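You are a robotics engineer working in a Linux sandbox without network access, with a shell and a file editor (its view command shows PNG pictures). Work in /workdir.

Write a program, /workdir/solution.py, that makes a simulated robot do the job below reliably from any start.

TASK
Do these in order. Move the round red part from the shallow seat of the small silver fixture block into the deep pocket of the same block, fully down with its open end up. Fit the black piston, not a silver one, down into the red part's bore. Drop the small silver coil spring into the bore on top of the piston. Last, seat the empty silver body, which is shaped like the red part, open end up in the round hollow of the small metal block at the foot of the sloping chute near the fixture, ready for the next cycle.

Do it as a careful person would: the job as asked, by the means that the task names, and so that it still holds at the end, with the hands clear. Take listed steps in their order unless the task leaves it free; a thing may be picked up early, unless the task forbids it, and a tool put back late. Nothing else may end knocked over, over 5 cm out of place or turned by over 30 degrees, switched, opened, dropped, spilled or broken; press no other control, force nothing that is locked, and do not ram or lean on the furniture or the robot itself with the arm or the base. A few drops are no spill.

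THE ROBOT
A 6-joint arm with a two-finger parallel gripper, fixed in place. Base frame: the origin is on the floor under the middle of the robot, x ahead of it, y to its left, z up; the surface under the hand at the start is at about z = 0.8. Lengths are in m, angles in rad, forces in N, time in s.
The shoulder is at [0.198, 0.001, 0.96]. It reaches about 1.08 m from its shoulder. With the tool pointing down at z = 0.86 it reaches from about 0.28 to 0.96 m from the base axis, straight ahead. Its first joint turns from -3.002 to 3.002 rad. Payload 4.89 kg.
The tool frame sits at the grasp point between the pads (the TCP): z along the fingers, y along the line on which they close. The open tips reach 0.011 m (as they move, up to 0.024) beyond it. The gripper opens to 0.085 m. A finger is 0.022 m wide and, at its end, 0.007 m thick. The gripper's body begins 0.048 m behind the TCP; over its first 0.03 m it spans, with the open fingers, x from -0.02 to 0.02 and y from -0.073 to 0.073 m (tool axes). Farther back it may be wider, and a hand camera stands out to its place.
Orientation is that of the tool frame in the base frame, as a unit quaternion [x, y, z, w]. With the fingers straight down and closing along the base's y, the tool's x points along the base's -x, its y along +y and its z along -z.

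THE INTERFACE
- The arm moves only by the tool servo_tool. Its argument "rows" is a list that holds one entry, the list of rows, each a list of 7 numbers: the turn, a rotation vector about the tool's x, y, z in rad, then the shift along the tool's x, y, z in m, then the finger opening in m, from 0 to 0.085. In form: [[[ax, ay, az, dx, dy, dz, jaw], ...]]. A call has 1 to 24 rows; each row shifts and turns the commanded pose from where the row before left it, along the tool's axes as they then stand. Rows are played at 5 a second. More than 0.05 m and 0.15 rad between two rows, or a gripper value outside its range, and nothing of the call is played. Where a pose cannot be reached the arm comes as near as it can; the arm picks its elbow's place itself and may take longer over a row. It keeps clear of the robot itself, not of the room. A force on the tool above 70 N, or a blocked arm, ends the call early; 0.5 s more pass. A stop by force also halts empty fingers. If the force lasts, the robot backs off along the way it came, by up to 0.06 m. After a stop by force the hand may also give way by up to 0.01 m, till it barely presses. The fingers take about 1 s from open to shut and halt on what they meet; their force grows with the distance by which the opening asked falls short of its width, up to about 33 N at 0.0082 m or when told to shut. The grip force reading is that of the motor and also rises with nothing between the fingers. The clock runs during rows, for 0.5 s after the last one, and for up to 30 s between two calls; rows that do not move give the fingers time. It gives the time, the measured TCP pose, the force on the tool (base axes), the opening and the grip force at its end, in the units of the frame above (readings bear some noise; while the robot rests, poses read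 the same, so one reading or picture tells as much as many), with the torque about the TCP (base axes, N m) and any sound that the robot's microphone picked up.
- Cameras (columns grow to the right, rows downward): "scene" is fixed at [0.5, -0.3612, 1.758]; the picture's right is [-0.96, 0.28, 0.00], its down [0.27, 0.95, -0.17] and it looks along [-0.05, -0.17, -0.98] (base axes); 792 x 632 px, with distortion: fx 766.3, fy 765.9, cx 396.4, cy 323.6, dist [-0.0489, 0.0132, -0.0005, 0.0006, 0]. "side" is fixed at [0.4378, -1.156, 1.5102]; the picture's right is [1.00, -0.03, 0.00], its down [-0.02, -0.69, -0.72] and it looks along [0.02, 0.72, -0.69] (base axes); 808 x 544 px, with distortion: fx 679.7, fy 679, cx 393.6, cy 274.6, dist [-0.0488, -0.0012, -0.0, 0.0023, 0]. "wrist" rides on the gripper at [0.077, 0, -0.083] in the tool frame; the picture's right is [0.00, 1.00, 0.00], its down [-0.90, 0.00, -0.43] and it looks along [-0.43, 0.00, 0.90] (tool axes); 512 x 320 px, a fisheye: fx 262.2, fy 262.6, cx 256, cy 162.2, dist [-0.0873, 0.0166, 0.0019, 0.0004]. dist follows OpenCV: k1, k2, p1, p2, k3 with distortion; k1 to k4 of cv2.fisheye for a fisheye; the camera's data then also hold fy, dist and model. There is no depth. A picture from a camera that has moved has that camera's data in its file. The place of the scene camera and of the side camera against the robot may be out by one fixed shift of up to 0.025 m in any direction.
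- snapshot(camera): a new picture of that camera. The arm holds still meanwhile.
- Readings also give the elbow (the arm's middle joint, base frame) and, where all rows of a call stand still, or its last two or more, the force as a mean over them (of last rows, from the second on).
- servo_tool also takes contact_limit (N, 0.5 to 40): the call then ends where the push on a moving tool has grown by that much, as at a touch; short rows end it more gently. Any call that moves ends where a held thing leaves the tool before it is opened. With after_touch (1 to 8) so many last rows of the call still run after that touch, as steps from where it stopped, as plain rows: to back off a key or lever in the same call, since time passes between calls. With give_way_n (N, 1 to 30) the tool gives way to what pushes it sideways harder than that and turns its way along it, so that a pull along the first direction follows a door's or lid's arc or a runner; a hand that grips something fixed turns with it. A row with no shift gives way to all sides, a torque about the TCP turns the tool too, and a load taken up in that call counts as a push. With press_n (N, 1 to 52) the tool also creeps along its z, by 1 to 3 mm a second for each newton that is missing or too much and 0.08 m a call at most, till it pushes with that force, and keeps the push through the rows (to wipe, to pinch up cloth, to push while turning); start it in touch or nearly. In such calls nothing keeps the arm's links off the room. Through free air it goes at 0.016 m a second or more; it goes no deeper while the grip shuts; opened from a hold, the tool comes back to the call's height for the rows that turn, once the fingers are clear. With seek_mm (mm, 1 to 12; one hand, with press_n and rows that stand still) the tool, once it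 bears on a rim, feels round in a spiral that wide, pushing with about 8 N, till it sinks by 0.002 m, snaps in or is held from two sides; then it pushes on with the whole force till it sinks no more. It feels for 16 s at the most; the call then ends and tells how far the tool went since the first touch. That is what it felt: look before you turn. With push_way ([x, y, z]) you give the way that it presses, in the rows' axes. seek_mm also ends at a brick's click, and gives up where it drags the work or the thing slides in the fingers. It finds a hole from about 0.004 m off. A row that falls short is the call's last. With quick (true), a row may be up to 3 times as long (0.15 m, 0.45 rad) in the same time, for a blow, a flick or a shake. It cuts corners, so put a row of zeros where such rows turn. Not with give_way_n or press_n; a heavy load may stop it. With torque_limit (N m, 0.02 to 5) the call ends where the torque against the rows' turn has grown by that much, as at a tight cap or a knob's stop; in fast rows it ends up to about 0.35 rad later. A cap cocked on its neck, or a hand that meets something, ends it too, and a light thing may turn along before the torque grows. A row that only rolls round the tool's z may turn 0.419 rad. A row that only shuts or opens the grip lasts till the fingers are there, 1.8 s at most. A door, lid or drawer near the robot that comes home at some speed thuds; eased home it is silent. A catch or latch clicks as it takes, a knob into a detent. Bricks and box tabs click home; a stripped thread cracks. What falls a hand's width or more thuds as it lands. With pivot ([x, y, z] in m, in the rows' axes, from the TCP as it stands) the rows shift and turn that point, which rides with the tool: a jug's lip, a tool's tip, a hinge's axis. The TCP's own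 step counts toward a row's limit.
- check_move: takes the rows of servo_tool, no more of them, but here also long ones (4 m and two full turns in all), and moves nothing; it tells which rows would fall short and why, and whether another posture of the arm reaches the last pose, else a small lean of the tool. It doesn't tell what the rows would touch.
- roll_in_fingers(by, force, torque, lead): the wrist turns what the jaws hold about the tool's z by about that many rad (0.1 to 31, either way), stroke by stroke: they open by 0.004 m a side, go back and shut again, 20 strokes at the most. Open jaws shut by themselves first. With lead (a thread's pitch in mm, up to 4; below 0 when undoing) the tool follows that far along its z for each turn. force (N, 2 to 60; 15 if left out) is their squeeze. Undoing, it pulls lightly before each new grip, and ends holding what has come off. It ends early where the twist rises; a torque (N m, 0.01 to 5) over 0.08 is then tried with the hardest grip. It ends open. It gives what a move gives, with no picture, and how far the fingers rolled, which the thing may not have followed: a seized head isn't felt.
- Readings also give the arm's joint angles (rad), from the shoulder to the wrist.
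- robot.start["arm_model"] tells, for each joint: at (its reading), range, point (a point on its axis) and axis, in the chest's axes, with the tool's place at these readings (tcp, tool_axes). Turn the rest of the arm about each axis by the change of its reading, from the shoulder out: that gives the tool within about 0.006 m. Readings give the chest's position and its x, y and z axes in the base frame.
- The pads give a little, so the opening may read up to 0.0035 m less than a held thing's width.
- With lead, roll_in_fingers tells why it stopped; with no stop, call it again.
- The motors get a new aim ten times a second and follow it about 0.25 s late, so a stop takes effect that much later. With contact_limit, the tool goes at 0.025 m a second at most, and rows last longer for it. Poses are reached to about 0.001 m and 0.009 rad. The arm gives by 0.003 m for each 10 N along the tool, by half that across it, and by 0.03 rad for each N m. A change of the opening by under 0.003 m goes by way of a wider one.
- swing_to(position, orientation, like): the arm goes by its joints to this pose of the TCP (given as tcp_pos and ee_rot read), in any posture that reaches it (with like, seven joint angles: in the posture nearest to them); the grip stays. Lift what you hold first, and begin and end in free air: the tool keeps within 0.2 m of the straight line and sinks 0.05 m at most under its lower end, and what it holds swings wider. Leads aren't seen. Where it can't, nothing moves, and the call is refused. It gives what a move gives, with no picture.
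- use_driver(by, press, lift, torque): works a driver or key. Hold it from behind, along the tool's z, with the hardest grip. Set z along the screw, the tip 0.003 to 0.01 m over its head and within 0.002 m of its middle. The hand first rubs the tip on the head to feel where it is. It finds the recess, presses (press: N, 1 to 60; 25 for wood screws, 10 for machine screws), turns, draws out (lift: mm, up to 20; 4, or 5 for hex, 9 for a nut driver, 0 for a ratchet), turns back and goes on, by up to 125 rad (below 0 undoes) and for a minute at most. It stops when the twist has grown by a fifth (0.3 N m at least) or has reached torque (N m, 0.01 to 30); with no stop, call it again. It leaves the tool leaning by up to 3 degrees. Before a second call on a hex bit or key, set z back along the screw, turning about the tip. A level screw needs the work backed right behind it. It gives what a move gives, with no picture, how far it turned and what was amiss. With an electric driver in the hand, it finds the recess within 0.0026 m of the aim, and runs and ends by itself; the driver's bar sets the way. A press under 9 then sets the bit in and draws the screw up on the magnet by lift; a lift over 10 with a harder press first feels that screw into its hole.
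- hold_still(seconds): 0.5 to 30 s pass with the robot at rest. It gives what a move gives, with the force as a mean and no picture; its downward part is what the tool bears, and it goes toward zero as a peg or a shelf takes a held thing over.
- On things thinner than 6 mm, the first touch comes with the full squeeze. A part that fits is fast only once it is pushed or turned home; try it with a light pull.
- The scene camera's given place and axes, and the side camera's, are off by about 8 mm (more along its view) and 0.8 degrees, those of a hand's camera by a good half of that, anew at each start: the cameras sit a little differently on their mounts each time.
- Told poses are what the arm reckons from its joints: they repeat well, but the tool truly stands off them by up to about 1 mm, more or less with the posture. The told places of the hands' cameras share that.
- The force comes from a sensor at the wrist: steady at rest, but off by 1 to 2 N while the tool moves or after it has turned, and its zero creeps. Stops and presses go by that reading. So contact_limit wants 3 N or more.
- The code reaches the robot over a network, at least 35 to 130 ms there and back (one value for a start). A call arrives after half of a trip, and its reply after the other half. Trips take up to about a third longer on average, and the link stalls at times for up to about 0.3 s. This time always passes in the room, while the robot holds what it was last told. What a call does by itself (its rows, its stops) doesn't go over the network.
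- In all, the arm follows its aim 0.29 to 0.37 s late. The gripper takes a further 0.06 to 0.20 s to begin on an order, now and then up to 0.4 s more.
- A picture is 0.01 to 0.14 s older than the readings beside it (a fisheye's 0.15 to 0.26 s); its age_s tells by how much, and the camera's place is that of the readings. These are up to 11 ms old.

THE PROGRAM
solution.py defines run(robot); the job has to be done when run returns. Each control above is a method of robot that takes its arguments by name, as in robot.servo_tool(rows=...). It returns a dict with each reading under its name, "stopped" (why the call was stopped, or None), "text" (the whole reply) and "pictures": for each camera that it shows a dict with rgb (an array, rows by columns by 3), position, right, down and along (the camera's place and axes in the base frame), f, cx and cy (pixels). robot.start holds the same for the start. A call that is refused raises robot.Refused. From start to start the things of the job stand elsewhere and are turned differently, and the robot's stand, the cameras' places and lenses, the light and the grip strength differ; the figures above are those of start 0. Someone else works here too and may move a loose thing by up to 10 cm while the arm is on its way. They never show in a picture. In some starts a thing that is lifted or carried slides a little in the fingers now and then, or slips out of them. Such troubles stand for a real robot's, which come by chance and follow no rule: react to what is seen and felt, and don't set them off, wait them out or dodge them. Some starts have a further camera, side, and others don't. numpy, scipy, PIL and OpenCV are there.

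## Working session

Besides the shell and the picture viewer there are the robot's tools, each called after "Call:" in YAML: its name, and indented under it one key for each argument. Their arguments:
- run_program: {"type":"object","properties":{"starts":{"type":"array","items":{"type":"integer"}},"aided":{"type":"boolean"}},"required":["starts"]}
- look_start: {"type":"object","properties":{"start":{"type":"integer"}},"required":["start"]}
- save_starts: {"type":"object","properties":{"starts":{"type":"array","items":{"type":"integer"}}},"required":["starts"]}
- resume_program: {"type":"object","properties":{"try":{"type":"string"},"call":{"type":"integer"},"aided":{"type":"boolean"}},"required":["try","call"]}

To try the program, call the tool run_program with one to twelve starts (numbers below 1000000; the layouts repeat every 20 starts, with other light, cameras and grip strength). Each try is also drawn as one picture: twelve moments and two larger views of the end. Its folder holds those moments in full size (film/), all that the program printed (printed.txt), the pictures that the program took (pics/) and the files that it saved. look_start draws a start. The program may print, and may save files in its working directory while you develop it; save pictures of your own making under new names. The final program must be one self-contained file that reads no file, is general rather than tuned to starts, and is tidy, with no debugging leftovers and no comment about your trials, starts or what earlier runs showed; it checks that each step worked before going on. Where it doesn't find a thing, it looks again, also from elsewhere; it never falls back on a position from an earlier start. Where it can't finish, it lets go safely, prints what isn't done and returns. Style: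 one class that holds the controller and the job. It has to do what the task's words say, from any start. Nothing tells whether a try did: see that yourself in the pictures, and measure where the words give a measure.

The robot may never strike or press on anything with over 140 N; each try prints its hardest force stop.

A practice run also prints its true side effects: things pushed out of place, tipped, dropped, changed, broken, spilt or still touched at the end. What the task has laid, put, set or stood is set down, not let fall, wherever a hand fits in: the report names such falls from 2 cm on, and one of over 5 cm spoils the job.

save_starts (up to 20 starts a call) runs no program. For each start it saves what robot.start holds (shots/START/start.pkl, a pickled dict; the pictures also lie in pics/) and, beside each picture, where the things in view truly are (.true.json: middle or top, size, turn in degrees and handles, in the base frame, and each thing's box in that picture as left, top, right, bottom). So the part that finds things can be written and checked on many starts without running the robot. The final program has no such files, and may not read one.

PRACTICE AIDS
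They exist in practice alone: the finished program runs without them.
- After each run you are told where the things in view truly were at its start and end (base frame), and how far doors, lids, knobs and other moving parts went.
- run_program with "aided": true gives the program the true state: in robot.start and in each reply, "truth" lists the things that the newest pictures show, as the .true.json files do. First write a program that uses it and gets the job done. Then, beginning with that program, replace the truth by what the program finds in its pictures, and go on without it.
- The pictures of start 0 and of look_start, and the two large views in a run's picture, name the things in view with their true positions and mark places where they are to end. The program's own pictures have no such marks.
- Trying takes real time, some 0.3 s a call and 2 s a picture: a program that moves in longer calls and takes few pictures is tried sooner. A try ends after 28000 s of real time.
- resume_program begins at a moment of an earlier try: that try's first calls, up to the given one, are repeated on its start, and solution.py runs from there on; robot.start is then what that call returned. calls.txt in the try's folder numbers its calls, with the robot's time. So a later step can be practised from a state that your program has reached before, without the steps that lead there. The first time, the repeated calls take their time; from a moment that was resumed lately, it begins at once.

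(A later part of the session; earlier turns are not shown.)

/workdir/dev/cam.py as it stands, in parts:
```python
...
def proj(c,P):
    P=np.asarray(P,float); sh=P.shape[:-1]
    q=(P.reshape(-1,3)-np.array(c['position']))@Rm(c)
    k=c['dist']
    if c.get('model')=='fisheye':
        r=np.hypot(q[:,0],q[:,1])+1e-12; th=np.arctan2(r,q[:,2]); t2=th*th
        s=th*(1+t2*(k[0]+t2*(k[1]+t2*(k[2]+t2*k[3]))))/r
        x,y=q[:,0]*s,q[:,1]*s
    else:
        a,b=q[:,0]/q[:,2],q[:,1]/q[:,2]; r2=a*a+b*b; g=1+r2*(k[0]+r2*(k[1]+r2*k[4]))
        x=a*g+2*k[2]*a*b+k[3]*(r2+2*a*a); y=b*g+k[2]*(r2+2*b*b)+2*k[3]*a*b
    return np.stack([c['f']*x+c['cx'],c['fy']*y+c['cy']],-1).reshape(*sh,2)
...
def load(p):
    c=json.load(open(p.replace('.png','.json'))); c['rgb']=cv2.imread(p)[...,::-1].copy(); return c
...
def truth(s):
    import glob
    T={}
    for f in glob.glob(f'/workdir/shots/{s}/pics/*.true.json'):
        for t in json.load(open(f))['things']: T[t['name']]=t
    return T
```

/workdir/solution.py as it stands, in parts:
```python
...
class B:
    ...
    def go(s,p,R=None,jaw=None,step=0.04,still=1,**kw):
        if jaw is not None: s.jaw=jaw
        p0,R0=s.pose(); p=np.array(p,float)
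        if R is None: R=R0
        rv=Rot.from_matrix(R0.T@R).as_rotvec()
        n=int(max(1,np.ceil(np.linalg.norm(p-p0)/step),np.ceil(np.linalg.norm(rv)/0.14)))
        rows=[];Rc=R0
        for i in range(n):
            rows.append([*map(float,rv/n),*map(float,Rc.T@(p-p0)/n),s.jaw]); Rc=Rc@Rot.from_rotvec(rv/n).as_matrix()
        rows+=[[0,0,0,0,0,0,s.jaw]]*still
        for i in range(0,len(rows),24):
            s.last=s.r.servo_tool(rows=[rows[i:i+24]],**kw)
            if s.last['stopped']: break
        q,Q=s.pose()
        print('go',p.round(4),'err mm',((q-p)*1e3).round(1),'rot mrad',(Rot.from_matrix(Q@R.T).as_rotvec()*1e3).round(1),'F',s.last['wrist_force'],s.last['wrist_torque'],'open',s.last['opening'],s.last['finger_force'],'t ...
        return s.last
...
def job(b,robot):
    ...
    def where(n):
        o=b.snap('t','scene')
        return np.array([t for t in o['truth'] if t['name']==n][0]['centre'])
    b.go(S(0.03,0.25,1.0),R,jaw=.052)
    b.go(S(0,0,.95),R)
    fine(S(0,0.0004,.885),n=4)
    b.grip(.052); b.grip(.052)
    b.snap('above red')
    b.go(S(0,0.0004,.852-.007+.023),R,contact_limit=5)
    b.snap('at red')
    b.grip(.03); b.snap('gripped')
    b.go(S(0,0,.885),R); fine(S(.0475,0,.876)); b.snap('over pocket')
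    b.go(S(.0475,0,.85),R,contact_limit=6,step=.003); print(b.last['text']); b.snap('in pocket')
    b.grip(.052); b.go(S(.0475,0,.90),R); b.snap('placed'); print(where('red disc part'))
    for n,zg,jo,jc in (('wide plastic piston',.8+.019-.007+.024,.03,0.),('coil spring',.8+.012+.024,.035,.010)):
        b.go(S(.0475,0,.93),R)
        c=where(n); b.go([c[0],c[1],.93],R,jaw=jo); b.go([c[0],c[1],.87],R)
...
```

```bash
cd /workdir; cat > dev/core.py <<'E'
import cv2
import numpy as np
from scipy import ndimage
from scipy.optimize import least_squares
from scipy.spatial.transform import Rotation

UP = np.array([0.0, 0.0, 1.0])

BODY_RADIUS, BODY_HEIGHT = 0.0199, 0.025
COUNTERBORE_RADIUS, COUNTERBORE_DEPTH, BORE_RADIUS = 0.01575, 0.004, 0.01055

BLOCK_OUTLINE = [(-0.042, -0.0256), (0.0782, -0.0256), (0.0782, 0.0256), (-0.042, 0.0256), (-0.042, -0.0256)]
BLOCK_TOP, SEAT_FLOOR, POCKET_FLOOR = 0.0303, 0.027, 0.014
POCKET_U, POCKET_MOUTH_RADIUS, SCREW_HOLE_RADIUS = 0.0475, 0.02355, 0.006
NEST_PLACE, NEST_TURN = (0.171, -0.017), np.radians(-36)
NEST_TOP, NEST_FLOOR = 0.038, 0.030
NEST_OUTLINE = [(0.016, 0.0268), (-0.028, 0.0268), (-0.028, -0.0268), (0.016, -0.0268)]
NEST_HOLLOW = [(0.016, 0.022), (-0.004, 0.022), (-0.022, 0.009), (-0.022, -0.009), (-0.004, -0.022), (0.016, -0.022)]
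NEST_SILL = [(0.0235, -0.017), (0.0235, 0.017)]


class Assembler:
    def __init__(self, robot):
        self.robot = robot
        self.state = robot.start
        self.aim_pos, self.aim_rot = self.pose()
        self.jaw = min(0.085, self.state["opening"])
        self.mount = np.zeros(6)
        self.origin, self.yaw = None, None

    # ---- geometry

    @staticmethod
    def about_z(angle):
        c, s = np.cos(angle), np.sin(angle)
        return np.array([[c, -s, 0.0], [s, c, 0.0], [0.0, 0.0, 1.0]])

    def at(self, u, v, height):
        return self.origin + self.about_z(self.yaw) @ [u, v, height]

    def local(self, point):
        return (point - self.origin) @ self.about_z(self.yaw)

    def over(self, point, height):
        return np.array([point[0], point[1], self.origin[2] + height])

    def hand(self, turn=0.0):
        return self.about_z(self.yaw + np.pi / 2 + turn) @ np.diag([1.0, -1.0, -1.0])

    @staticmethod
    def tip_reach(opening):
        link = 0.0572
        return np.sqrt(link ** 2 - (opening / 2 - 0.0054) ** 2) - 0.033

    @staticmethod
    def circle(centre, radius, count=60):
        a = np.linspace(0, 2 * np.pi, count, endpoint=False)
        radial = np.c_[np.cos(a), np.sin(a), np.zeros(count)]
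        return np.stack([centre + radius * radial, np.cross(UP, radial)], axis=1)

    @staticmethod
    def polyline(corners, height):
        pieces = []
        for a, b in zip(corners, corners[1:]):
            a, b = np.array([*a, height]), np.array([*b, height])
            length = np.linalg.norm(b - a)
            pieces += [[a + (b - a) * t, (b - a) / length] for t in np.linspace(0.08, 0.92, int(length / 0.0025))]
        return np.array(pieces)

    @staticmethod
    def placed(curve, position, rotation):
        curve = curve @ rotation.T
        curve[:, 0] += position
        return curve

    def body_rims(self):
        return np.vstack([self.circle(UP * BODY_HEIGHT, BODY_RADIUS),
                          self.circle(UP * BODY_HEIGHT, COUNTERBORE_RADIUS, 30),
                          self.circle(UP * (BODY_HEIGHT - COUNTERBORE_DEPTH), BORE_RADIUS)])

    def fixture_edges(self):
        return np.vstack([self.polyline(BLOCK_OUTLINE, BLOCK_TOP),
                          self.circle([POCKET_U, 0, BLOCK_TOP], POCKET_MOUTH_RADIUS, 80),
                          self.circle([POCKET_U, 0, POCKET_FLOOR], SCREW_HOLE_RADIUS, 20)])

    def nest_edges(self):
        return np.vstack([self.polyline(NEST_OUTLINE, NEST_TOP), self.polyline(NEST_HOLLOW, NEST_TOP)])

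    # ---- arm

    def pose(self):
        return np.array(self.state["tcp_pos"]), Rotation.from_quat(self.state["ee_rot"]).as_matrix()

    def move(self, target, rotation=None, speed=0.2, limit=None):
        start, facing = self.aim_pos, self.aim_rot
        rotation = facing if rotation is None else rotation
        way = target - start
        turn = Rotation.from_matrix(facing.T @ rotation).as_rotvec()
        count = int(np.ceil(max(np.linalg.norm(way) * 5 / speed, np.linalg.norm(turn) / 0.13, 1)))
        rows = []
        for _ in range(count):
            rows.append(np.r_[turn / count, facing.T @ way / count, self.jaw].tolist())
            facing = facing @ Rotation.from_rotvec(turn / count).as_matrix()
        rows.append([0.0] * 6 + [self.jaw])
        options = {"contact_limit": limit} if limit else {}
        for first in range(0, len(rows), 24):
            self.state = self.robot.servo_tool(rows=[rows[first:first + 24]], **options)
            if self.state["stopped"]:
                position, measured = self.pose()
                if "row's line" in self.state["stopped"] and np.linalg.norm(turn) < 1e-6:
                    self.aim_pos = start + way * ((position - start) @ way) / max(way @ way, 1e-12)
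                else:
                    self.aim_pos, self.aim_rot = position, measured
                return False
        self.aim_pos, self.aim_rot = np.array(target, float), rotation
        if not limit:
            self.aim_pos += 0.3 * (self.pose()[0] - target)
        return True

    def set_jaw(self, opening):
        self.jaw = float(opening)
        self.state = self.robot.servo_tool(rows=[[[0.0] * 6 + [self.jaw]] * 2])
        return self.state["opening"]

    # ---- cameras

    def view_of(self, picture, name):
        view = dict(picture, on_hand=name == "wrist", pose=self.pose(), opening=self.state["opening"])
        view["axes"] = Rotation.from_matrix(np.array([picture[k] for k in ("right", "down", "along")]).T).as_matrix()
        return view

    def look(self, name="wrist"):
        return self.view_of(self.robot.snapshot(camera=name)["pictures"][name], name)

    def camera(self, view):
        position, axes = np.array(view["position"]), view["axes"]
        if view["on_hand"]:
            return position + axes @ self.mount[:3], axes @ cv2.Rodrigues(self.mount[3:])[0]
        return position, axes

    def project(self, view, points):
        position, axes = self.camera(view)
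        x, y, z = np.moveaxis((points - position) @ axes, -1, 0)
        k = view.get("dist", np.zeros(5))
        if view.get("model") == "fisheye":
            r = np.hypot(x, y) + 1e-12
            angle = np.arctan2(r, z)
            s = angle ** 2
            scale = angle * (1 + s * (k[0] + s * (k[1] + s * (k[2] + s * k[3])))) / r
            x, y = x * scale, y * scale
        else:
            x, y = x / np.maximum(z, 1e-3), y / np.maximum(z, 1e-3)
            s = np.minimum(x * x + y * y, 1.5)
            scale = 1 + s * (k[0] + s * (k[1] + s * k[4]))
            x, y = (x * scale + 2 * k[2] * x * y + k[3] * (s + 2 * x * x),
                    y * scale + 2 * k[3] * x * y + k[2] * (s + 2 * y * y))
        return np.stack([view["f"] * x + view["cx"], view.get("fy", view["f"]) * y + view["cy"]], axis=-1)

    def cast(self, view, pixel, z):
        lens = np.array([[view["f"], 0, view["cx"]], [0, view.get("fy", view["f"]), view["cy"]], [0, 0, 1]])
        undistort = cv2.fisheye.undistortPoints if view.get("model") == "fisheye" else cv2.undistortPoints
        flat = undistort(np.array([[pixel]], float), lens, np.array(view.get("dist", np.zeros(5)), float))
        position, axes = self.camera(view)
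        ray = axes @ [*flat.ravel(), 1.0]
        return position + ray * (z - position[2]) / min(ray[2], -1e-3)

    @staticmethod
    def sample(image, pixels, interpolation=cv2.INTER_LINEAR):
        return cv2.remap(image, pixels.astype(np.float32), None, interpolation, borderMode=cv2.BORDER_REPLICATE)

    @staticmethod
    def inside(view, pixels, margin=4):
        height, width = view["rgb"].shape[:2]
        return ((pixels >= margin) & (pixels < [width - margin, height - margin])).all(axis=-1)

    def trace(self, view, curve):
        pixels = self.project(view, curve[:, 0])
        along = self.project(view, curve[:, 0] + 1e-4 * curve[:, 1]) - pixels
        along /= np.linalg.norm(along, axis=1, keepdims=True) + 1e-12
        return pixels, np.c_[along[:, 1], -along[:, 0]]

    @staticmethod
    def edge_field(view):
        if "edge_field" not in view:
            image = cv2.GaussianBlur(view["rgb"].astype(np.float32), (0, 0), 0.8)
            gx, gy = (cv2.Sobel(image, cv2.CV_32F, *order, scale=1 / 8) for order in ((1, 0), (0, 1)))
            field = np.dstack([(gx * gx - gy * gy).mean(axis=2), (2 * gx * gy).mean(axis=2)])
            view["edge_field"] = field / (np.linalg.norm(field, axis=2, keepdims=True) + 16)
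        return view["edge_field"]

    def search(self, view, curve, span, step=0.001):
        """Level shift of a curve that lays it best on the picture's edges, and its score up to 1."""
        ticks = np.arange(-round(span / step), round(span / step) + 1) * step
        shifts = np.array([[x, y, 0.0] for x in ticks for y in ticks])
        nx, ny = self.trace(view, curve)[1].T
        pixels = self.project(view, curve[None, :, 0] + shifts[:, None])
        agreement = (self.sample(self.edge_field(view), pixels) * np.c_[nx * nx - ny * ny, 2 * nx * ny]).sum(axis=2)
        scores = (agreement * self.inside(view, pixels)).mean(axis=1)
        return shifts[scores.argmax()], float(scores.max())

    def match(self, view, curve, reach):
        pixels, normals = self.trace(view, curve)
        steps = np.arange(-reach - 2, reach + 2.01, 0.25)
        image = view["rgb"].astype(np.float32)
        across = pixels[:, None] + normals[:, None] * steps[:, None]
        along = normals[:, None, ::-1] * [1, -1]
        profile = np.mean([self.sample(image, across + k * along, cv2.INTER_CUBIC) for k in (-1, 0, 1)], axis=0)
        slope = 4 * np.linalg.norm(ndimage.gaussian_filter1d(profile, 2.4, axis=1, order=1), axis=2)
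        peaks = (slope >= np.roll(slope, 1, 1)) & (slope > np.roll(slope, -1, 1)) & (abs(steps) <= reach)
        merit = np.minimum(slope / 25, 1) * peaks * np.exp(-0.5 * (steps / reach) ** 2)
        index, best = np.arange(len(pixels)), np.clip(merit.argmax(axis=1), 1, len(steps) - 2)
        before, peak, after = (slope[index, best + k] for k in (-1, 0, 1))
        offset = steps[best] + np.clip(0.125 * (before - after) / np.minimum(before - 2 * peak + after, -1e-6), -0.25, 0.25)
        return pixels + normals * offset[:, None], normals, merit[index, best] * self.inside(view, pixels)

    def fit(self, views, model, guess, spread, reaches=(3, 2, 1.5), shifts=None, calibrate=False):
        """Parameters of a model of edges that suit the views best; with calibrate, the hand camera's mount too."""
        size = len(guess)
        centre, spread, scaled = np.array(guess, float), np.array(spread, float), np.zeros(size)
        if calibrate:
            centre, spread = np.r_[centre, np.zeros(6)], np.r_[spread, [0.006] * 3, [0.012] * 3]
            scaled = np.r_[scaled, self.mount / spread[size:]]

        def residuals(scaled, matches, softness):
            values = centre + scaled * spread
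            if calibrate:
                self.mount = values[size:]
            points = model(values[:size])[:, 0]
            parts = [scaled]
            for view, (found, normals, weights) in zip(views, matches):
                error = ((self.project(view, points) - found) * normals).sum(axis=1) / softness
                parts.append(weights * softness * np.sign(error) * np.sqrt(np.log1p(error ** 2)))
            return np.concatenate(parts)

        for reach in reaches:
            curve = model((centre + scaled * spread)[:size])
            matches = [self.match(view, self.placed(curve, shift, np.eye(3)), reach)
                       for view, shift in zip(views, shifts or [0.0] * len(views))]
            scaled = least_squares(residuals, scaled, args=(matches, reach / 4), max_nfev=30).x
            shifts = None
        values = centre + scaled * spread
        if calibrate:
            self.mount = values[size:]
        return values[:size]

    # ---- station

    @staticmethod
    def red_mask(view):
        r, g, b = np.moveaxis(cv2.GaussianBlur(view["rgb"], (0, 0), 0.8).astype(float), -1, 0)
        return (r > 1.7 * np.maximum(g, b) + 10) & (g < b + 0.22 * r)

    def red_spots(self, view, z):
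        """Red patches as large as the red part would be at that height, the likeliest first."""
        _, _, stats, centres = cv2.connectedComponentsWithStats(self.red_mask(view).astype(np.uint8))
        spots = []
        for area, centre in zip(stats[1:, cv2.CC_STAT_AREA], centres[1:]):
            point = self.cast(view, centre, z)
            if area < 25 or not 0.3 < np.hypot(*point[:2]) < 1.05:
                continue
            rims = np.vstack([self.circle(point + side * UP * BODY_HEIGHT / 2, BODY_RADIUS) for side in (-1, 1)])
            expected = cv2.contourArea(cv2.convexHull(self.project(view, rims[:, 0]).astype(np.float32)))
            if 0.25 < area / expected < 1.6:
                spots.append((abs(np.log(area / expected)), point))
        return sorted(spots, key=lambda spot: spot[0])

    def station_model(self, values):
        origin, turn = values[:3], self.about_z(values[3])
        red = self.placed(self.body_rims(), [values[4], values[5], SEAT_FLOOR], np.eye(3))
        return self.placed(np.vstack([self.fixture_edges(), red]), origin, turn)

    def sight_station(self, view, table, yaws):
        best = (0.0, None, None)
        for _, spot in self.red_spots(view, table + SEAT_FLOOR + BODY_HEIGHT / 2)[:3]:
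            origin = np.array([*spot[:2], table])
            for yaw in yaws:
                shift, score = self.search(view, self.placed(self.fixture_edges(), origin, self.about_z(yaw)), 0.005)
                if score > best[0]:
                    best = (score, origin + shift, yaw)
        return best

    def find_station(self):
        table = 0.8
        spots = []
        for name, picture in self.robot.start["pictures"].items():
            spots += self.red_spots(self.view_of(picture, name), table + SEAT_FLOOR + BODY_HEIGHT / 2)
        spots.sort(key=lambda spot: spot[0])
        spot = spots[0][1]
        bearing = np.arctan2(spot[1], spot[0])
        self.yaw = bearing + np.pi / 2
        self.move(np.array([*self.aim_pos[:2], table + 0.37]))
        self.move(self.about_z(bearing) @ [min(np.hypot(*spot[:2]) - 0.25, 0.65), 0, table + 0.37], self.hand())
        score, self.origin, self.yaw = self.sight_station(self.look(), table, self.yaw + np.radians(np.arange(-180, 180, 3)))
        print("overview", score, self.origin, self.yaw)
        self.move(self.at(0.03, 0.25, 0.2), self.hand())
        self.move(self.at(0.03, 0.02, 0.17))
        views = [self.look()]
        score, self.origin, self.yaw = self.sight_station(views[0], table, self.yaw + np.radians(np.arange(-8, 8.1, 1)))
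        print("mid", score, self.origin, self.yaw)
        values = np.r_[self.origin, self.yaw, 0, 0]
        spread = [0.02, 0.02, 0.003, 0.05, 0.002, 0.002]
        values = self.fit(views, self.station_model, values, spread, calibrate=True)
        for u, v, height, turn in ((0.03, 0.0, 0.10, -125), (0.03, 0.0, 0.10, -70), (0.09, 0.0, 0.11, -20), (0.03, 0.01, 0.10, 50), (0.0, 0.0, 0.10, 0)):
            self.move(self.at(u, v, height), self.hand(np.radians(turn)))
            views.append(self.look())
            shift, score = self.search(views[-1], self.station_model(values), 0.022)
            values[2] = table
            values = self.fit(views, self.station_model, values, spread, reaches=(4, 3, 2, 1.5), shifts=[0.0] * (len(views) - 1) + [shift], calibrate=True)
            self.origin, self.yaw = values[:3].copy(), values[3]
            print("cal", shift, round(score, 2), values.round(4), (self.mount * 1e3).round(1))
        red = self.at(values[4], values[5], SEAT_FLOOR)
        self.jaw = 0.029
        reach = self.tip_reach(self.jaw)
        self.move(red + UP * (BODY_HEIGHT + reach + 0.012))
        self.move(red + UP * (BODY_HEIGHT + reach - 0.010), speed=0.008, limit=4)
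        values[2] = self.pose()[0][2] - reach - BODY_HEIGHT - SEAT_FLOOR
        self.move(self.over(red, 0.1))
        spread[2] = 1e-5
        self.mount[:3] += views[-1]["axes"].T @ UP * (values[2] - self.origin[2])
        values = self.fit(views, self.station_model, values, spread, reaches=(2, 1.5), calibrate=True)
        self.origin, self.yaw = values[:3].copy(), values[3]
        print("touch", values.round(4), (self.mount * 1e3).round(1))
        return self.at(values[4], values[5], SEAT_FLOOR)

    def find_nest(self):
        views = []
        for turn in (-35, 54):
            self.move(self.at(*NEST_PLACE, 0.11), self.hand(np.radians(turn)))
            views.append(self.look())

        def model(values):
            return self.placed(self.nest_edges(), self.over(values, 0), self.about_z(values[2]))

        guess = np.r_[self.at(*NEST_PLACE, 0)[:2], self.yaw + NEST_TURN]
        print("nest search", [self.search(view, model(guess), 0.01) for view in views])
        values = self.fit(views, model, guess, [0.005, 0.005, 0.05])
        print("nest", self.local(self.over(values, 0)).round(4), np.degrees(values[2] - self.yaw))
        return self.over(values, NEST_FLOOR), values[2]
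E
cat > dev/collect.py <<'E'


import pickle


class Spy:
    def __init__(s, robot):
        s.r = robot; s.start = robot.start; s.Refused = robot.Refused; s.T = {}; s.calls = []; s.note(robot.start, 'start')
    def note(s, o, name):
        for t in o.get('truth') or []: s.T[t['name']] = t
        s.calls.append(dict(name=name, **{k: v for k, v in o.items() if k not in ('pictures', 'truth')}, truth={k: v for k, v in s.T.items() if k in NAMES.values()}))
        if o.get('stopped') and 'as much as' not in o['stopped']: print('  !! call', len(s.calls) - 1, o['stopped'], o['tcp_pos'], [l for l in o['text'].split('\n') if 'sound' in l or 'hear' in l])
        return o
    def __getattr__(s, n):
        return lambda **k: s.note(getattr(s.r, n)(**k), n)

NAMES = dict(red='red disc part', piston='wide plastic piston', spring='coil spring', body='wide-bore cylinder body', other='narrow aluminium piston')

class Dev(Assembler):
    log = []; tag = ''
    def look(s, name='wrist', tag=None):
        v = super().look(name); c = dict(v); c['tag'] = tag or s.tag; c['truth'] = dict(s.robot.T); c['mount'] = s.mount.copy(); c['origin'] = s.origin; c['yaw'] = s.yaw; c['call'] = len(s.robot.calls) - 1
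        s.log.append(c); return v
    def where(s, n):
        t = s.robot.T[NAMES[n]]; return np.array(t['centre']), t['tilt']
    def held(s, n, tag):
        s.look(tag=n + ' ' + tag); c, t = s.where(n); p, R = s.pose()
        print('   ', n, tag, ((c - p) @ R * 1e3).round(1), 'tilt', t, 'local', s.local(c).round(3), s.state['opening'], s.state['finger_force'])
        return s.state['opening'] > s.jaw + .003
    def job(s):
        s.tag = 'station'
        red = s.find_station()
        print('red', red.round(4), s.where('red'))
        s.set_jaw(.052)
        s.move(red + UP * (.025 - .007 + s.tip_reach(.04)), limit=6); s.set_jaw(.028); s.held('red', 'gripped')
        s.move(s.at(0, 0, .085), speed=.05); s.move(s.at(POCKET_U, 0, .080), speed=.05)
        if not s.held('red', 'over'): return
        s.move(s.at(POCKET_U, 0, .05), speed=.012, limit=6); s.held('red', 'in'); s.set_jaw(.052)
        s.move(s.at(POCKET_U, 0, .10)); v = s.look(tag='red placed')
        m = lambda x: s.placed(s.body_rims(), x, np.eye(3))
        red = s.fit([v], m, s.at(POCKET_U, 0, POCKET_FLOOR), [.003, .003, .003]); print('red free', s.local(red).round(4))
        red = s.fit([v], m, s.at(POCKET_U, 0, POCKET_FLOOR), [.003, .003, 1e-5]); print('red placed', s.local(red).round(4), red.round(4), s.where('red'))
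        s.tag = 'nest'; s.jaw = .085
        s.move(s.at(POCKET_U, 0, .11))
        nest, ny = s.find_nest()
        for u in (.28, 0, -.28):
            s.move(s.at(u, .36, .23), s.hand()); s.look(tag='survey')
        for n, h, depth, wide, jo, jc in (('piston', .019, .007, .008, .032, 0.), ('spring', .02, .008, .016, .036, .008), ('body', .025, .013, .04, .058, .028)):
            for attempt in range(3):
                s.jaw = .085
                for k in range(3):
                    c, tilt = s.where(n)
                    s.move(s.over(c, .12), s.hand()); s.look(tag=n + ' approach')
                    s.move(s.over(c, .06)); s.look(tag=n + ' close')
                    if np.linalg.norm(s.where(n)[0] - c) < .002: break
                    print('MOVED', n, s.local(c).round(3), s.local(s.where(n)[0]).round(3), s.where(n)[1])
                if tilt > 10: break
                s.set_jaw(jo)
                g = h - depth + s.tip_reach(wide)
                s.move(s.over(c, g), limit=6); s.set_jaw(jc)
                if not s.held(n, 'gripped'):
                    s.set_jaw(jo); s.move(s.over(c, .1)); continue
                ok = s.move(s.over(c, g + .035), speed=.08); s.held(n, 'lifted')
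                goal = nest + s.about_z(ny) @ [.0012, 0, 0] if n == 'body' else red
                u = s.local(goal)[0]; R = s.hand(np.radians(54)) if n == 'body' else s.hand()
                ok = ok and s.move(s.at(u, .24, g + .035), R, speed=.12) and s.move(s.at(u, .2, g + .058), speed=.12) and s.move(s.over(goal, g + .058), speed=.12) and s.move(s.over(goal, g + .044), speed=.05)
                if not s.held(n, 'over'):
                    s.state = s.robot.hold_still(seconds=2); s.jaw = .085; s.move(s.over(s.aim_pos, .15)); s.look(tag=n + ' lost'); s.look('scene', tag=n + ' lost')
                    print('LOST', n, s.local(s.where(n)[0]).round(3), s.where(n)[1], 'from', s.local(c).round(3), 'hand', s.local(s.aim_pos).round(3))
                    s.move(s.at(u, .25, .15))
                    if s.local(s.where(n)[0])[1] < .17: break
                    continue
                low = s.over(goal, g + .026) if n == 'body' else s.over(goal, .039 + .001 + .0242)
                r = s.move(low, speed=.008, limit=4); print('   down', r, s.local(s.pose()[0]).round(4)); s.held(n, 'in')
                s.set_jaw(wide + .01); s.move(s.over(goal, .11)); s.jaw = .06
                s.move(s.over(goal, .11) - s.aim_rot[:, 0] * .025); s.held(n, 'placed')
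                if n != 'body': s.move(s.at(u, .25, .12))
                break


def run(robot):
    d = Dev(Spy(robot))
    try: d.job()
    finally:
        pickle.dump(d.log, open('log.pkl', 'wb')); pickle.dump(d.robot.calls, open('calls.pkl', 'wb'))
        print('\n' * 3000)
E
cat dev/core.py dev/collect.py > solution.py
cd dev; python3 - <<'E'
from cam import start,truth
from core import *
import types,time
for s in range(20):
    d=start(s); a=Assembler(types.SimpleNamespace(start=d)); r=np.array(truth(s)['red disc part']['centre'])
    print(s,[(n,[(round(float(e),2),((p-r)[:2]*1e3).round().tolist()) for e,p in a.red_spots(a.view_of(p,n),.8395)]) for n,p in d['pictures'].items()])
import pickle
L=pickle.load(open('../runs/002_start0/log.pkl','rb'))
t=time.time();print(a.sight_station(a.view_of(L[0],'wrist'),.8,np.radians(np.arange(-180,180,3))),time.time()-t)
E
```

```text
0 [('scene', [(0.05, [3.0, -1.0])]), ('wrist', [(0.1, [-1.0, -6.0])]), ('side', [(0.03, [0.0, 12.0])])]
1 [('scene', [(0.14, [-11.0, 6.0])]), ('wrist', [(0.05, [2.0, -4.0])]), ('side', [(0.03, [15.0, -5.0])])]
2 [('scene', [(0.02, [-1.0, -1.0])]), ('wrist', [(0.05, [-1.0, -6.0])]), ('side', [(0.03, [1.0, -2.0])])]
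3 [('scene', [(0.05, [11.0, -8.0])]), ('wrist', [(0.06, [-0.0, -2.0])]), ('side', [(0.02, [10.0, 2.0])])]
4 [('scene', [(0.1, [31.0, 0.0])]), ('wrist', [(0.16, [-7.0, -7.0])]), ('side', [(0.06, [-6.0, -6.0])])]
5 [('scene', [(0.01, [-15.0, 1.0])]), ('wrist', [(0.09, [-5.0, -13.0])]), ('side', [(0.0, [7.0, -1.0])])]
6 [('scene', [(0.03, [-13.0, 2.0])]), ('wrist', []), ('side', [(0.0, [18.0, 11.0])])]
7 [('scene', [(0.05, [-6.0, -29.0])]), ('wrist', []), ('side', [(0.16, [13.0, 1.0])])]
8 [('scene', [(0.05, [25.0, 5.0])]), ('wrist', []), ('side', [(0.01, [-4.0, -5.0])])]
9 [('scene', [(0.07, [-2.0, 3.0])]), ('wrist', []), ('side', [(0.02, [12.0, -4.0])])]
10 [('scene', [(0.0, [-15.0, 0.0])]), ('wrist', []), ('side', [(0.05, [6.0, -8.0])])]
11 [('scene', [(0.02, [-1.0, 15.0])]), ('wrist', [(0.13, [5.0, -10.0])]), ('side', [(0.08, [1.0, 3.0])])]
12 [('scene', [(0.05, [18.0, 15.0])]), ('wrist', [(0.09, [5.0, -2.0])]), ('side', [(0.0, [3.0, -2.0])])]
13 [('scene', [(0.07, [2.0, 20.0])]), ('wrist', [(0.06, [1.0, 0.0])]), ('side', [(0.13, [3.0, -0.0])])]
14 [('scene', [(0.1, [17.0, -10.0])]), ('wrist', [(0.19, [-7.0, 6.0])]), ('side', [(0.03, [3.0, -2.0])])]
15 [('scene', [(0.01, [-10.0, -26.0])]), ('wrist', [(0.12, [1.0, 2.0])]), ('side', [(0.05, [-6.0, -8.0])])]
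16 [('scene', [(0.07, [-15.0, 17.0])]), ('wrist', [(0.16, [-6.0, 5.0])]), ('side', [(0.04, [2.0, 5.0])])]
17 [('scene', [(0.05, [-3.0, 22.0])]), ('wrist', [(0.1, [6.0, -3.0])]), ('side', [(0.04, [-9.0, -6.0])])]
18 [('scene', [(0.01, [-18.0, -27.0])]), ('wrist', []), ('side', [(0.06, [-1.0, -15.0])])]
19 [('scene', [(0.05, [8.0, -14.0])]), ('wrist', [(0.15, [-5.0, -5.0])]), ('side', [(0.08, [13.0, -6.0])])]
(0.6121795031414652, array([ 0.56504601, -0.64781074,  0.8       ]), np.float64(0.7853981633974483)) 0.3996295928955078
```

Call:
run_program:
  starts: [1,2]
  aided: true

```text
start 1: the program ran to its end; ended at 181 s after 142 calls; force stops 0; side effects: none; picture: runs/004_start1/film.png
truly, at the start (base frame, m): red disc part middle [0.57, -0.718, 0.839], turned -135.0 degrees; deep fixture pocket top [0.604, -0.685, 0.814], turned -135.0 degrees; wide plastic piston middle [0.38, -0.5, 0.809], turned 25.0 degrees; bore of the red disc part top [0.57, -0.718, 0.829], turned -135.0 degrees; coil spring middle [0.341, -0.619, 0.806], turned -32.0 degrees; wide-bore cylinder body middle [0.213, -0.503, 0.812], turned -35.0 degrees; pick-up nest top [0.703, -0.609, 0.83], turned 9.0 degrees; upper coils middle [0.341, -0.619, 0.814], slid to 0.0 (shut 0.0, open 0.008); spring feeder slide middle [0.457, -0.844, 0.826], slid to 0.0 (shut 0.0, open 0.066); narrow aluminium piston middle [0.47, -0.329, 0.809], turned -135.0 degrees
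truly, at the end (base frame, m): red disc part middle [0.604, -0.685, 0.826], turned -135.0 degrees; deep fixture pocket top [0.604, -0.685, 0.814], turned -135.0 degrees; wide plastic piston middle [0.603, -0.685, 0.825], turned 28.0 degrees; bore of the red disc part top [0.604, -0.685, 0.816], turned -135.0 degrees; coil spring middle [0.604, -0.686, 0.825], turned -34.0 degrees; wide-bore cylinder body middle [0.704, -0.609, 0.842], turned 19.0 degrees; pick-up nest top [0.703, -0.609, 0.83], turned 9.0 degrees; clamp knob middle [0.842, -0.566, 0.818], turned to 0.0 degrees (shut 0.0, open 180.0); upper coils middle [0.604, -0.686, 0.833], slid to 0.0 (shut 0.0, open 0.008); slotted stop bar middle [0.872, -0.535, 0.806], slid to 0.0 (shut 0.0, open 0.04); height probe middle [0.976, -0.382, 0.897], slid to 0.0 (shut 0.0, open 0.064); spring feeder slide middle [0.457, -0.844, 0.826], slid to 0.0 (shut 0.0, open 0.066); narrow aluminium piston middle [0.47, -0.329, 0.809], turned -135.0 degrees; end cap middle [0.549, -1.007, 0.91], turned -135.0 degrees; end cap middle [0.549, -1.007, 0.901], turned -135.0 degrees; end cap middle [0.549, -1.007, 0.918], turned -135.0 degrees
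truly, parts that move: upper coils slides from 0 (shut) to 8 (open) mm: 0 at the start, 0 to 0.1 on the way, 0 at the end; spring feeder slide slides from 0 (shut) to 66 (open) mm: 0 at the start, 0 to 0 on the way, 0 at the end; clamp knob turns from 0 (shut) to 180 (open) degrees: 0 at the start, 0 to 0 on the way, 0 at the end; slotted stop bar slides from 0 (shut) to 40 (open) mm: 0 at the start, 0 to 0 on the way, 0 at the end; height probe slides from 0 (shut) to 64 (open) mm: 0 at the start, 0 to 0 on the way, 0 at the end

start 2: the program ran to its end; ended at 205 s after 165 calls; force stops 0; side effects: none; picture: runs/004_start2/film.png
truly, at the start (base frame, m): red disc part middle [0.534, -0.683, 0.839], turned -135.0 degrees; deep fixture pocket top [0.568, -0.649, 0.814], turned -135.0 degrees; wide plastic piston middle [0.521, -0.367, 0.809], turned 71.0 degrees; bore of the red disc part top [0.534, -0.683, 0.829], turned -135.0 degrees; coil spring middle [0.351, -0.3, 0.806], turned 158.0 degrees; wide-bore cylinder body middle [0.113, -0.618, 0.812], turned -60.0 degrees; pick-up nest top [0.667, -0.574, 0.83], turned 9.0 degrees
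truly, at the end (base frame, m): red disc part middle [0.568, -0.649, 0.826], turned -135.0 degrees; deep fixture pocket top [0.568, -0.649, 0.814], turned -135.0 degrees; wide plastic piston middle [0.568, -0.649, 0.825], turned 61.0 degrees; bore of the red disc part top [0.568, -0.649, 0.816], turned -135.0 degrees; coil spring middle [0.569, -0.65, 0.825], turned 158.0 degrees; wide-bore cylinder body middle [0.67, -0.574, 0.842], turned 37.0 degrees; pick-up nest top [0.667, -0.574, 0.83], turned 9.0 degrees; clamp knob middle [0.806, -0.53, 0.818], turned to 0.0 degrees (shut 0.0, open 180.0); upper coils middle [0.569, -0.65, 0.833], slid to 0.0 (shut 0.0, open 0.008); slotted stop bar middle [0.837, -0.5, 0.806], slid to 0.0 (shut 0.0, open 0.04); height probe middle [0.941, -0.346, 0.897], slid to 0.0 (shut 0.0, open 0.064); narrow aluminium piston middle [0.413, -0.396, 0.809], turned -135.0 degrees; spring feeder slide middle [0.421, -0.809, 0.826], slid to 0.0 (shut 0.0, open 0.066); end cap middle [0.514, -0.971, 0.91], turned -135.0 degrees; end cap middle [0.514, -0.971, 0.901], turned -135.0 degrees; end cap middle [0.514, -0.971, 0.918], turned -135.0 degrees
truly, parts that move: upper coils slides from 0 (shut) to 8 (open) mm: 0 at the start, 0 to 0.1 on the way, 0 at the end; spring feeder slide slides from 0 (shut) to 66 (open) mm: 0 at the start, 0 to 0 on the way, 0 at the end; clamp knob turns from 0 (shut) to 180 (open) degrees: 0 at the start, 0 to 0 on the way, 0 at the end; slotted stop bar slides from 0 (shut) to 40 (open) mm: 0 at the start, 0 to 0 on the way, 0 at the end; height probe slides from 0 (shut) to 64 (open) mm: 0 at the start, 0 to 0 on the way, 0 at the end
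```

```bash
cd /workdir; grep -v '^$' runs/004_start1/printed.txt;  grep -v '^$' runs/004_start2/printed.txt; df -h /workdir | tail -1
```

```text
overview 0.5787469767708129 [ 0.56652524 -0.71878257  0.8       ] 0.7848650199922586
mid 0.8465937049020513 [ 0.56771714 -0.71772493  0.8       ] 0.7848650199922586
cal [ 0.004 -0.003  0.   ] 0.81 [ 5.704e-01 -7.191e-01  8.001e-01  7.832e-01  3.000e-04  3.000e-04] [-0.3  2.1  1.6 -2.4  3.8  1.8]
cal [0. 0. 0.] 0.86 [ 5.707e-01 -7.189e-01  8.000e-01  7.935e-01  1.000e-04  5.000e-04] [-2.5  2.5  1.5  0.6 13.9 -3.9]
cal [0.001 0.001 0.   ] 0.65 [ 5.706e-01 -7.185e-01  7.995e-01  7.888e-01 -2.000e-04  4.000e-04] [-2.6  2.4  1.3  1.5 14.  -0.7]
cal [0. 0. 0.] 0.83 [ 5.705e-01 -7.187e-01  7.995e-01  7.880e-01 -0.000e+00  4.000e-04] [-2.1  2.7  1.5  2.6 11.4  0.8]
cal [0. 0. 0.] 0.84 [ 5.704e-01 -7.186e-01  7.993e-01  7.860e-01  0.000e+00  4.000e-04] [-2.1  2.8  1.7  3.4 11.2  3.2]
touch [ 5.704e-01 -7.186e-01  8.002e-01  7.860e-01  0.000e+00  4.000e-04] [-2.1  3.2  0.9  3.4 11.2  3.2]
red [ 0.5701 -0.7183  0.8272] (array([ 0.569, -0.718,  0.839]), 0)
    red gripped [ 0.1  0.  27.6] tilt 0 local [0.    0.001 0.04 ] 0.04 21.0
    red over [ 0.7 -0.7 27.8] tilt 0 local [0.047 0.001 0.052] 0.04 20.9
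    red in [ 0.5  0.3 27.7] tilt 0 local [ 0.048 -0.     0.027] 0.04 21.3
red free [0.0472 0.     0.0145]
red placed [ 0.0472 -0.0002  0.014 ] [ 0.6039 -0.6854  0.8142] (array([ 0.604, -0.685,  0.826]), 0)
nest search [(array([0.001, 0.   , 0.   ]), 0.6884837053226195), (array([0., 0., 0.]), 0.6187057304121943)]
nest [ 0.1713 -0.017   0.    ] -36.44228657335503
    piston gripped [ 0.1 -0.2 26.4] tilt 0 local [0.02  0.289 0.01 ] 0.0077 21.0
    piston lifted [ 0.1 -0.3 26.9] tilt 0 local [0.02  0.289 0.045] 0.0077 21.0
    piston over [-0.1  0.4 27.1] tilt 0 local [ 0.048 -0.     0.053] 0.0077 20.7
   down True [0.047  0.0001 0.0637]
    piston in [-0.1  0.4 26.9] tilt 0 local [ 0.048 -0.     0.037] 0.0077 20.8
    piston placed [25.8 -1.  85.2] tilt 0 local [0.047 0.001 0.025] 0.0601 0.0
    spring gripped [-0.5  0.  30.6] tilt 0 local [-0.092  0.233  0.006] 0.0155 14.3
    spring lifted [-0.5 -0.2 30.2] tilt 0 local [-0.092  0.233  0.041] 0.0155 13.1
  !! call 75 stopped in row 7: the held thing left the tool; the commanded pose is now the measured one [0.4274, -0.5227, 0.8718] []
    spring over [-12.5 -99.7  65.5] tilt 0 local [-0.062  0.227  0.006] 0.0084 0.0
LOST spring [-0.062  0.227  0.006] 0 from [-0.092  0.233  0.006] hand [0.037 0.24  0.15 ]
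    spring gripped [-0.3  0.  30.4] tilt 0 local [-0.062  0.227  0.006] 0.0155 16.1
    spring lifted [-0.4  0.2 30.5] tilt 0 local [-0.062  0.227  0.041] 0.0155 15.4
  !! call 93 stopped in row 1: the held thing left the tool; the commanded pose is now the measured one [0.4343, -0.516, 0.8709] []
    spring over [ -4.3 -28.4  64.9] tilt 0 local [0.019 0.235 0.006] 0.0077 0.1
LOST spring [0.019 0.235 0.006] 0 from [-0.062  0.227  0.006] hand [0.047 0.24  0.15 ]
    spring gripped [ 0.1  0.1 30.5] tilt 0 local [0.019 0.235 0.006] 0.0155 15.2
    spring lifted [-0.2 -0.1 31.3] tilt 0 local [0.019 0.235 0.04 ] 0.0155 15.1
    spring over [-0.6  0.1 30. ] tilt 0 local [ 0.047 -0.001  0.051] 0.0155 15.3
   down True [ 0.0471 -0.      0.0637]
    spring in [-0.6 -0.1 29.9] tilt 0 local [ 0.047 -0.001  0.034] 0.0155 15.7
    spring placed [24.7 -0.  84.4] tilt 0 local [ 0.047 -0.001  0.025] 0.0601 0.1
    body gripped [ 0.1 -0.1 22. ] tilt 0 local [-0.1    0.405  0.013] 0.0397 21.1
    body lifted [ 0.8  0.8 22.7] tilt 0 local [-0.099  0.406  0.047] 0.0397 21.3
    body over [ 0.3  0.1 21.8] tilt 0 local [ 0.172 -0.017  0.057] 0.0397 21.0
   down False [ 0.1724 -0.0173  0.0641]
    body in [ 0.5  0.1 22.3] tilt 0 local [ 0.172 -0.017  0.042] 0.0397 20.7
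    body placed [25.6 -0.3 68.6] tilt 0 local [ 0.172 -0.017  0.042] 0.0601 0.1
overview 0.64889438282769 [ 0.52997423 -0.68276498  0.8       ] 0.7662668117467177
mid 0.83318465807771 [ 0.53218521 -0.683038    0.8       ] 0.783720104266661
cal [0.006 0.001 0.   ] 0.8 [ 5.345e-01 -6.833e-01  8.007e-01  7.792e-01  2.000e-04  3.000e-04] [ 2.  -0.   3.2 -8.3 -0.5 -1.1]
cal [0. 0. 0.] 0.87 [ 5.348e-01 -6.832e-01  8.007e-01  7.879e-01  1.000e-04  5.000e-04] [ 0.6 -0.2  3.2 -8.4  6.3 -6.6]
cal [0. 0. 0.] 0.68 [ 5.347e-01 -6.831e-01  8.008e-01  7.867e-01  1.000e-04  4.000e-04] [ 0.6 -0.1  3.  -8.1  6.3 -6.3]
cal [0. 0. 0.] 0.81 [ 5.346e-01 -6.833e-01  8.003e-01  7.849e-01  1.000e-04  4.000e-04] [ 1.3  0.1  3.5 -6.7  2.3 -5.1]
cal [0. 0. 0.] 0.85 [ 5.345e-01 -6.833e-01  7.996e-01  7.825e-01  0.000e+00  4.000e-04] [ 1.6  0.   4.  -5.8  1.2 -1.8]
touch [ 5.345e-01 -6.833e-01  8.006e-01  7.824e-01  0.000e+00  4.000e-04] [ 1.6  0.5  3.  -5.7  1.2 -1.8]
red [ 0.5342 -0.683   0.8276] (array([ 0.534, -0.683,  0.839]), 0)
    red gripped [ 0.5 -0.4 28.8] tilt 0 local [-0.     0.001  0.038] 0.04 37.7
    red over [ 1.   0.7 28.7] tilt 0 local [0.048 0.001 0.051] 0.04 38.1
    red in [ 0.8  0.1 28.8] tilt 0 local [0.048 0.001 0.025] 0.04 37.8
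red free [0.0478 0.0002 0.0139]
red placed [0.0478 0.0003 0.014 ] [ 0.5682 -0.6494  0.8146] (array([ 0.568, -0.649,  0.826]), 0)
nest search [(array([0.   , 0.001, 0.   ]), 0.7596555827141876), (array([0.   , 0.001, 0.   ]), 0.6504294361583441)]
nest [ 0.1712 -0.0164  0.    ] -35.94870967929143
MOVED piston [0.213 0.234 0.008] [0.282 0.233 0.008] 0
    piston gripped [ 0.4 -0.2 27.5] tilt 0 local [0.282 0.233 0.009] 0.0076 37.6
    piston lifted [ 0.3 -0.2 28.3] tilt 0 local [0.282 0.233 0.043] 0.0076 37.4
  !! call 59 stopped in row 7: the held thing left the tool; the commanded pose is now the measured one [0.5099, -0.591, 0.8939] []
    piston over [95.9 -5.5 85.1] tilt 0 local [0.043 0.179 0.008] 0.0 29.1
LOST piston [0.043 0.179 0.008] 0 from [0.282 0.233 0.008] hand [0.048 0.083 0.15 ]
    piston gripped [-0.1  0.2 26.9] tilt 0 local [0.043 0.179 0.009] 0.0076 37.7
    piston lifted [-0.3 -0.  27.3] tilt 0 local [0.043 0.179 0.044] 0.0076 38.0
  !! call 77 stopped in row 3: the held thing left the tool; the commanded pose is now the measured one [0.4088, -0.49, 0.8794] []
    piston over [17.6  2.4 70.4] tilt 0 local [0.049 0.243 0.008] 0.0 26.5
LOST piston [0.049 0.243 0.008] 0 from [0.043 0.179 0.008] hand [0.047 0.226 0.15 ]
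    piston gripped [ 0.1  0.1 27. ] tilt 0 local [0.049 0.243 0.009] 0.0076 37.6
    piston lifted [ 0.2  0.3 27.9] tilt 0 local [0.049 0.243 0.043] 0.0076 38.5
    piston over [ 0.4 -0.3 28.2] tilt 0 local [0.048 0.001 0.052] 0.0076 38.2
   down True [0.0482 0.0004 0.0641]
    piston in [ 0.3 -0.2 27.7] tilt 0 local [0.048 0.001 0.036] 0.0076 37.7
    piston placed [25.6  0.1 85.4] tilt 0 local [0.048 0.001 0.024] 0.0604 0.0
    spring gripped [-0.1  0.1 30.7] tilt 0 local [0.14  0.401 0.005] 0.016 37.8
    spring lifted [ 0.4  0.7 30.9] tilt 0 local [0.141 0.402 0.04 ] 0.016 37.9
    spring over [ 0.   0.4 29.6] tilt 0 local [ 0.049 -0.     0.05 ] 0.016 37.8
   down True [ 0.048  -0.0001  0.0643]
    spring in [ 0.1  0.6 29.9] tilt 0 local [ 0.049 -0.     0.034] 0.016 38.2
    spring placed [24.4  0.5 85.5] tilt 0 local [ 0.048 -0.001  0.024] 0.0604 0.0
    body gripped [ 0.1  0.6 22.1] tilt 0 local [-0.253  0.343  0.012] 0.04 37.6
    body lifted [-0.1  0.3 21.8] tilt 0 local [-0.253  0.343  0.047] 0.04 37.7
  !! call 138 stopped in row 18: the held thing left the tool; the commanded pose is now the measured one [0.4203, -0.4324, 0.8695] []
    body over [ 70.2 -35.6  58.2] tilt 0 local [0.021 0.284 0.011] 0.0284 0.0
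LOST body [0.021 0.284 0.011] 0 from [-0.253  0.343  0.011] hand [0.095 0.259 0.15 ]
    body gripped [-0.4  0.4 22. ] tilt 0 local [0.021 0.284 0.012] 0.0396 37.8
    body lifted [-0.1  0.2 22.9] tilt 0 local [0.021 0.284 0.046] 0.0396 37.6
    body over [-0.6  0.3 23.3] tilt 0 local [ 0.173 -0.018  0.055] 0.0396 38.3
   down False [ 0.1726 -0.018   0.0641]
    body in [-0.4  0.4 22.7] tilt 0 local [ 0.173 -0.018  0.041] 0.0396 37.6
    body placed [24.2  0.2 68.4] tilt 0 local [ 0.173 -0.018  0.041] 0.0604 0.0
/dev/vda        252G  1.7G   80G   3% /
```

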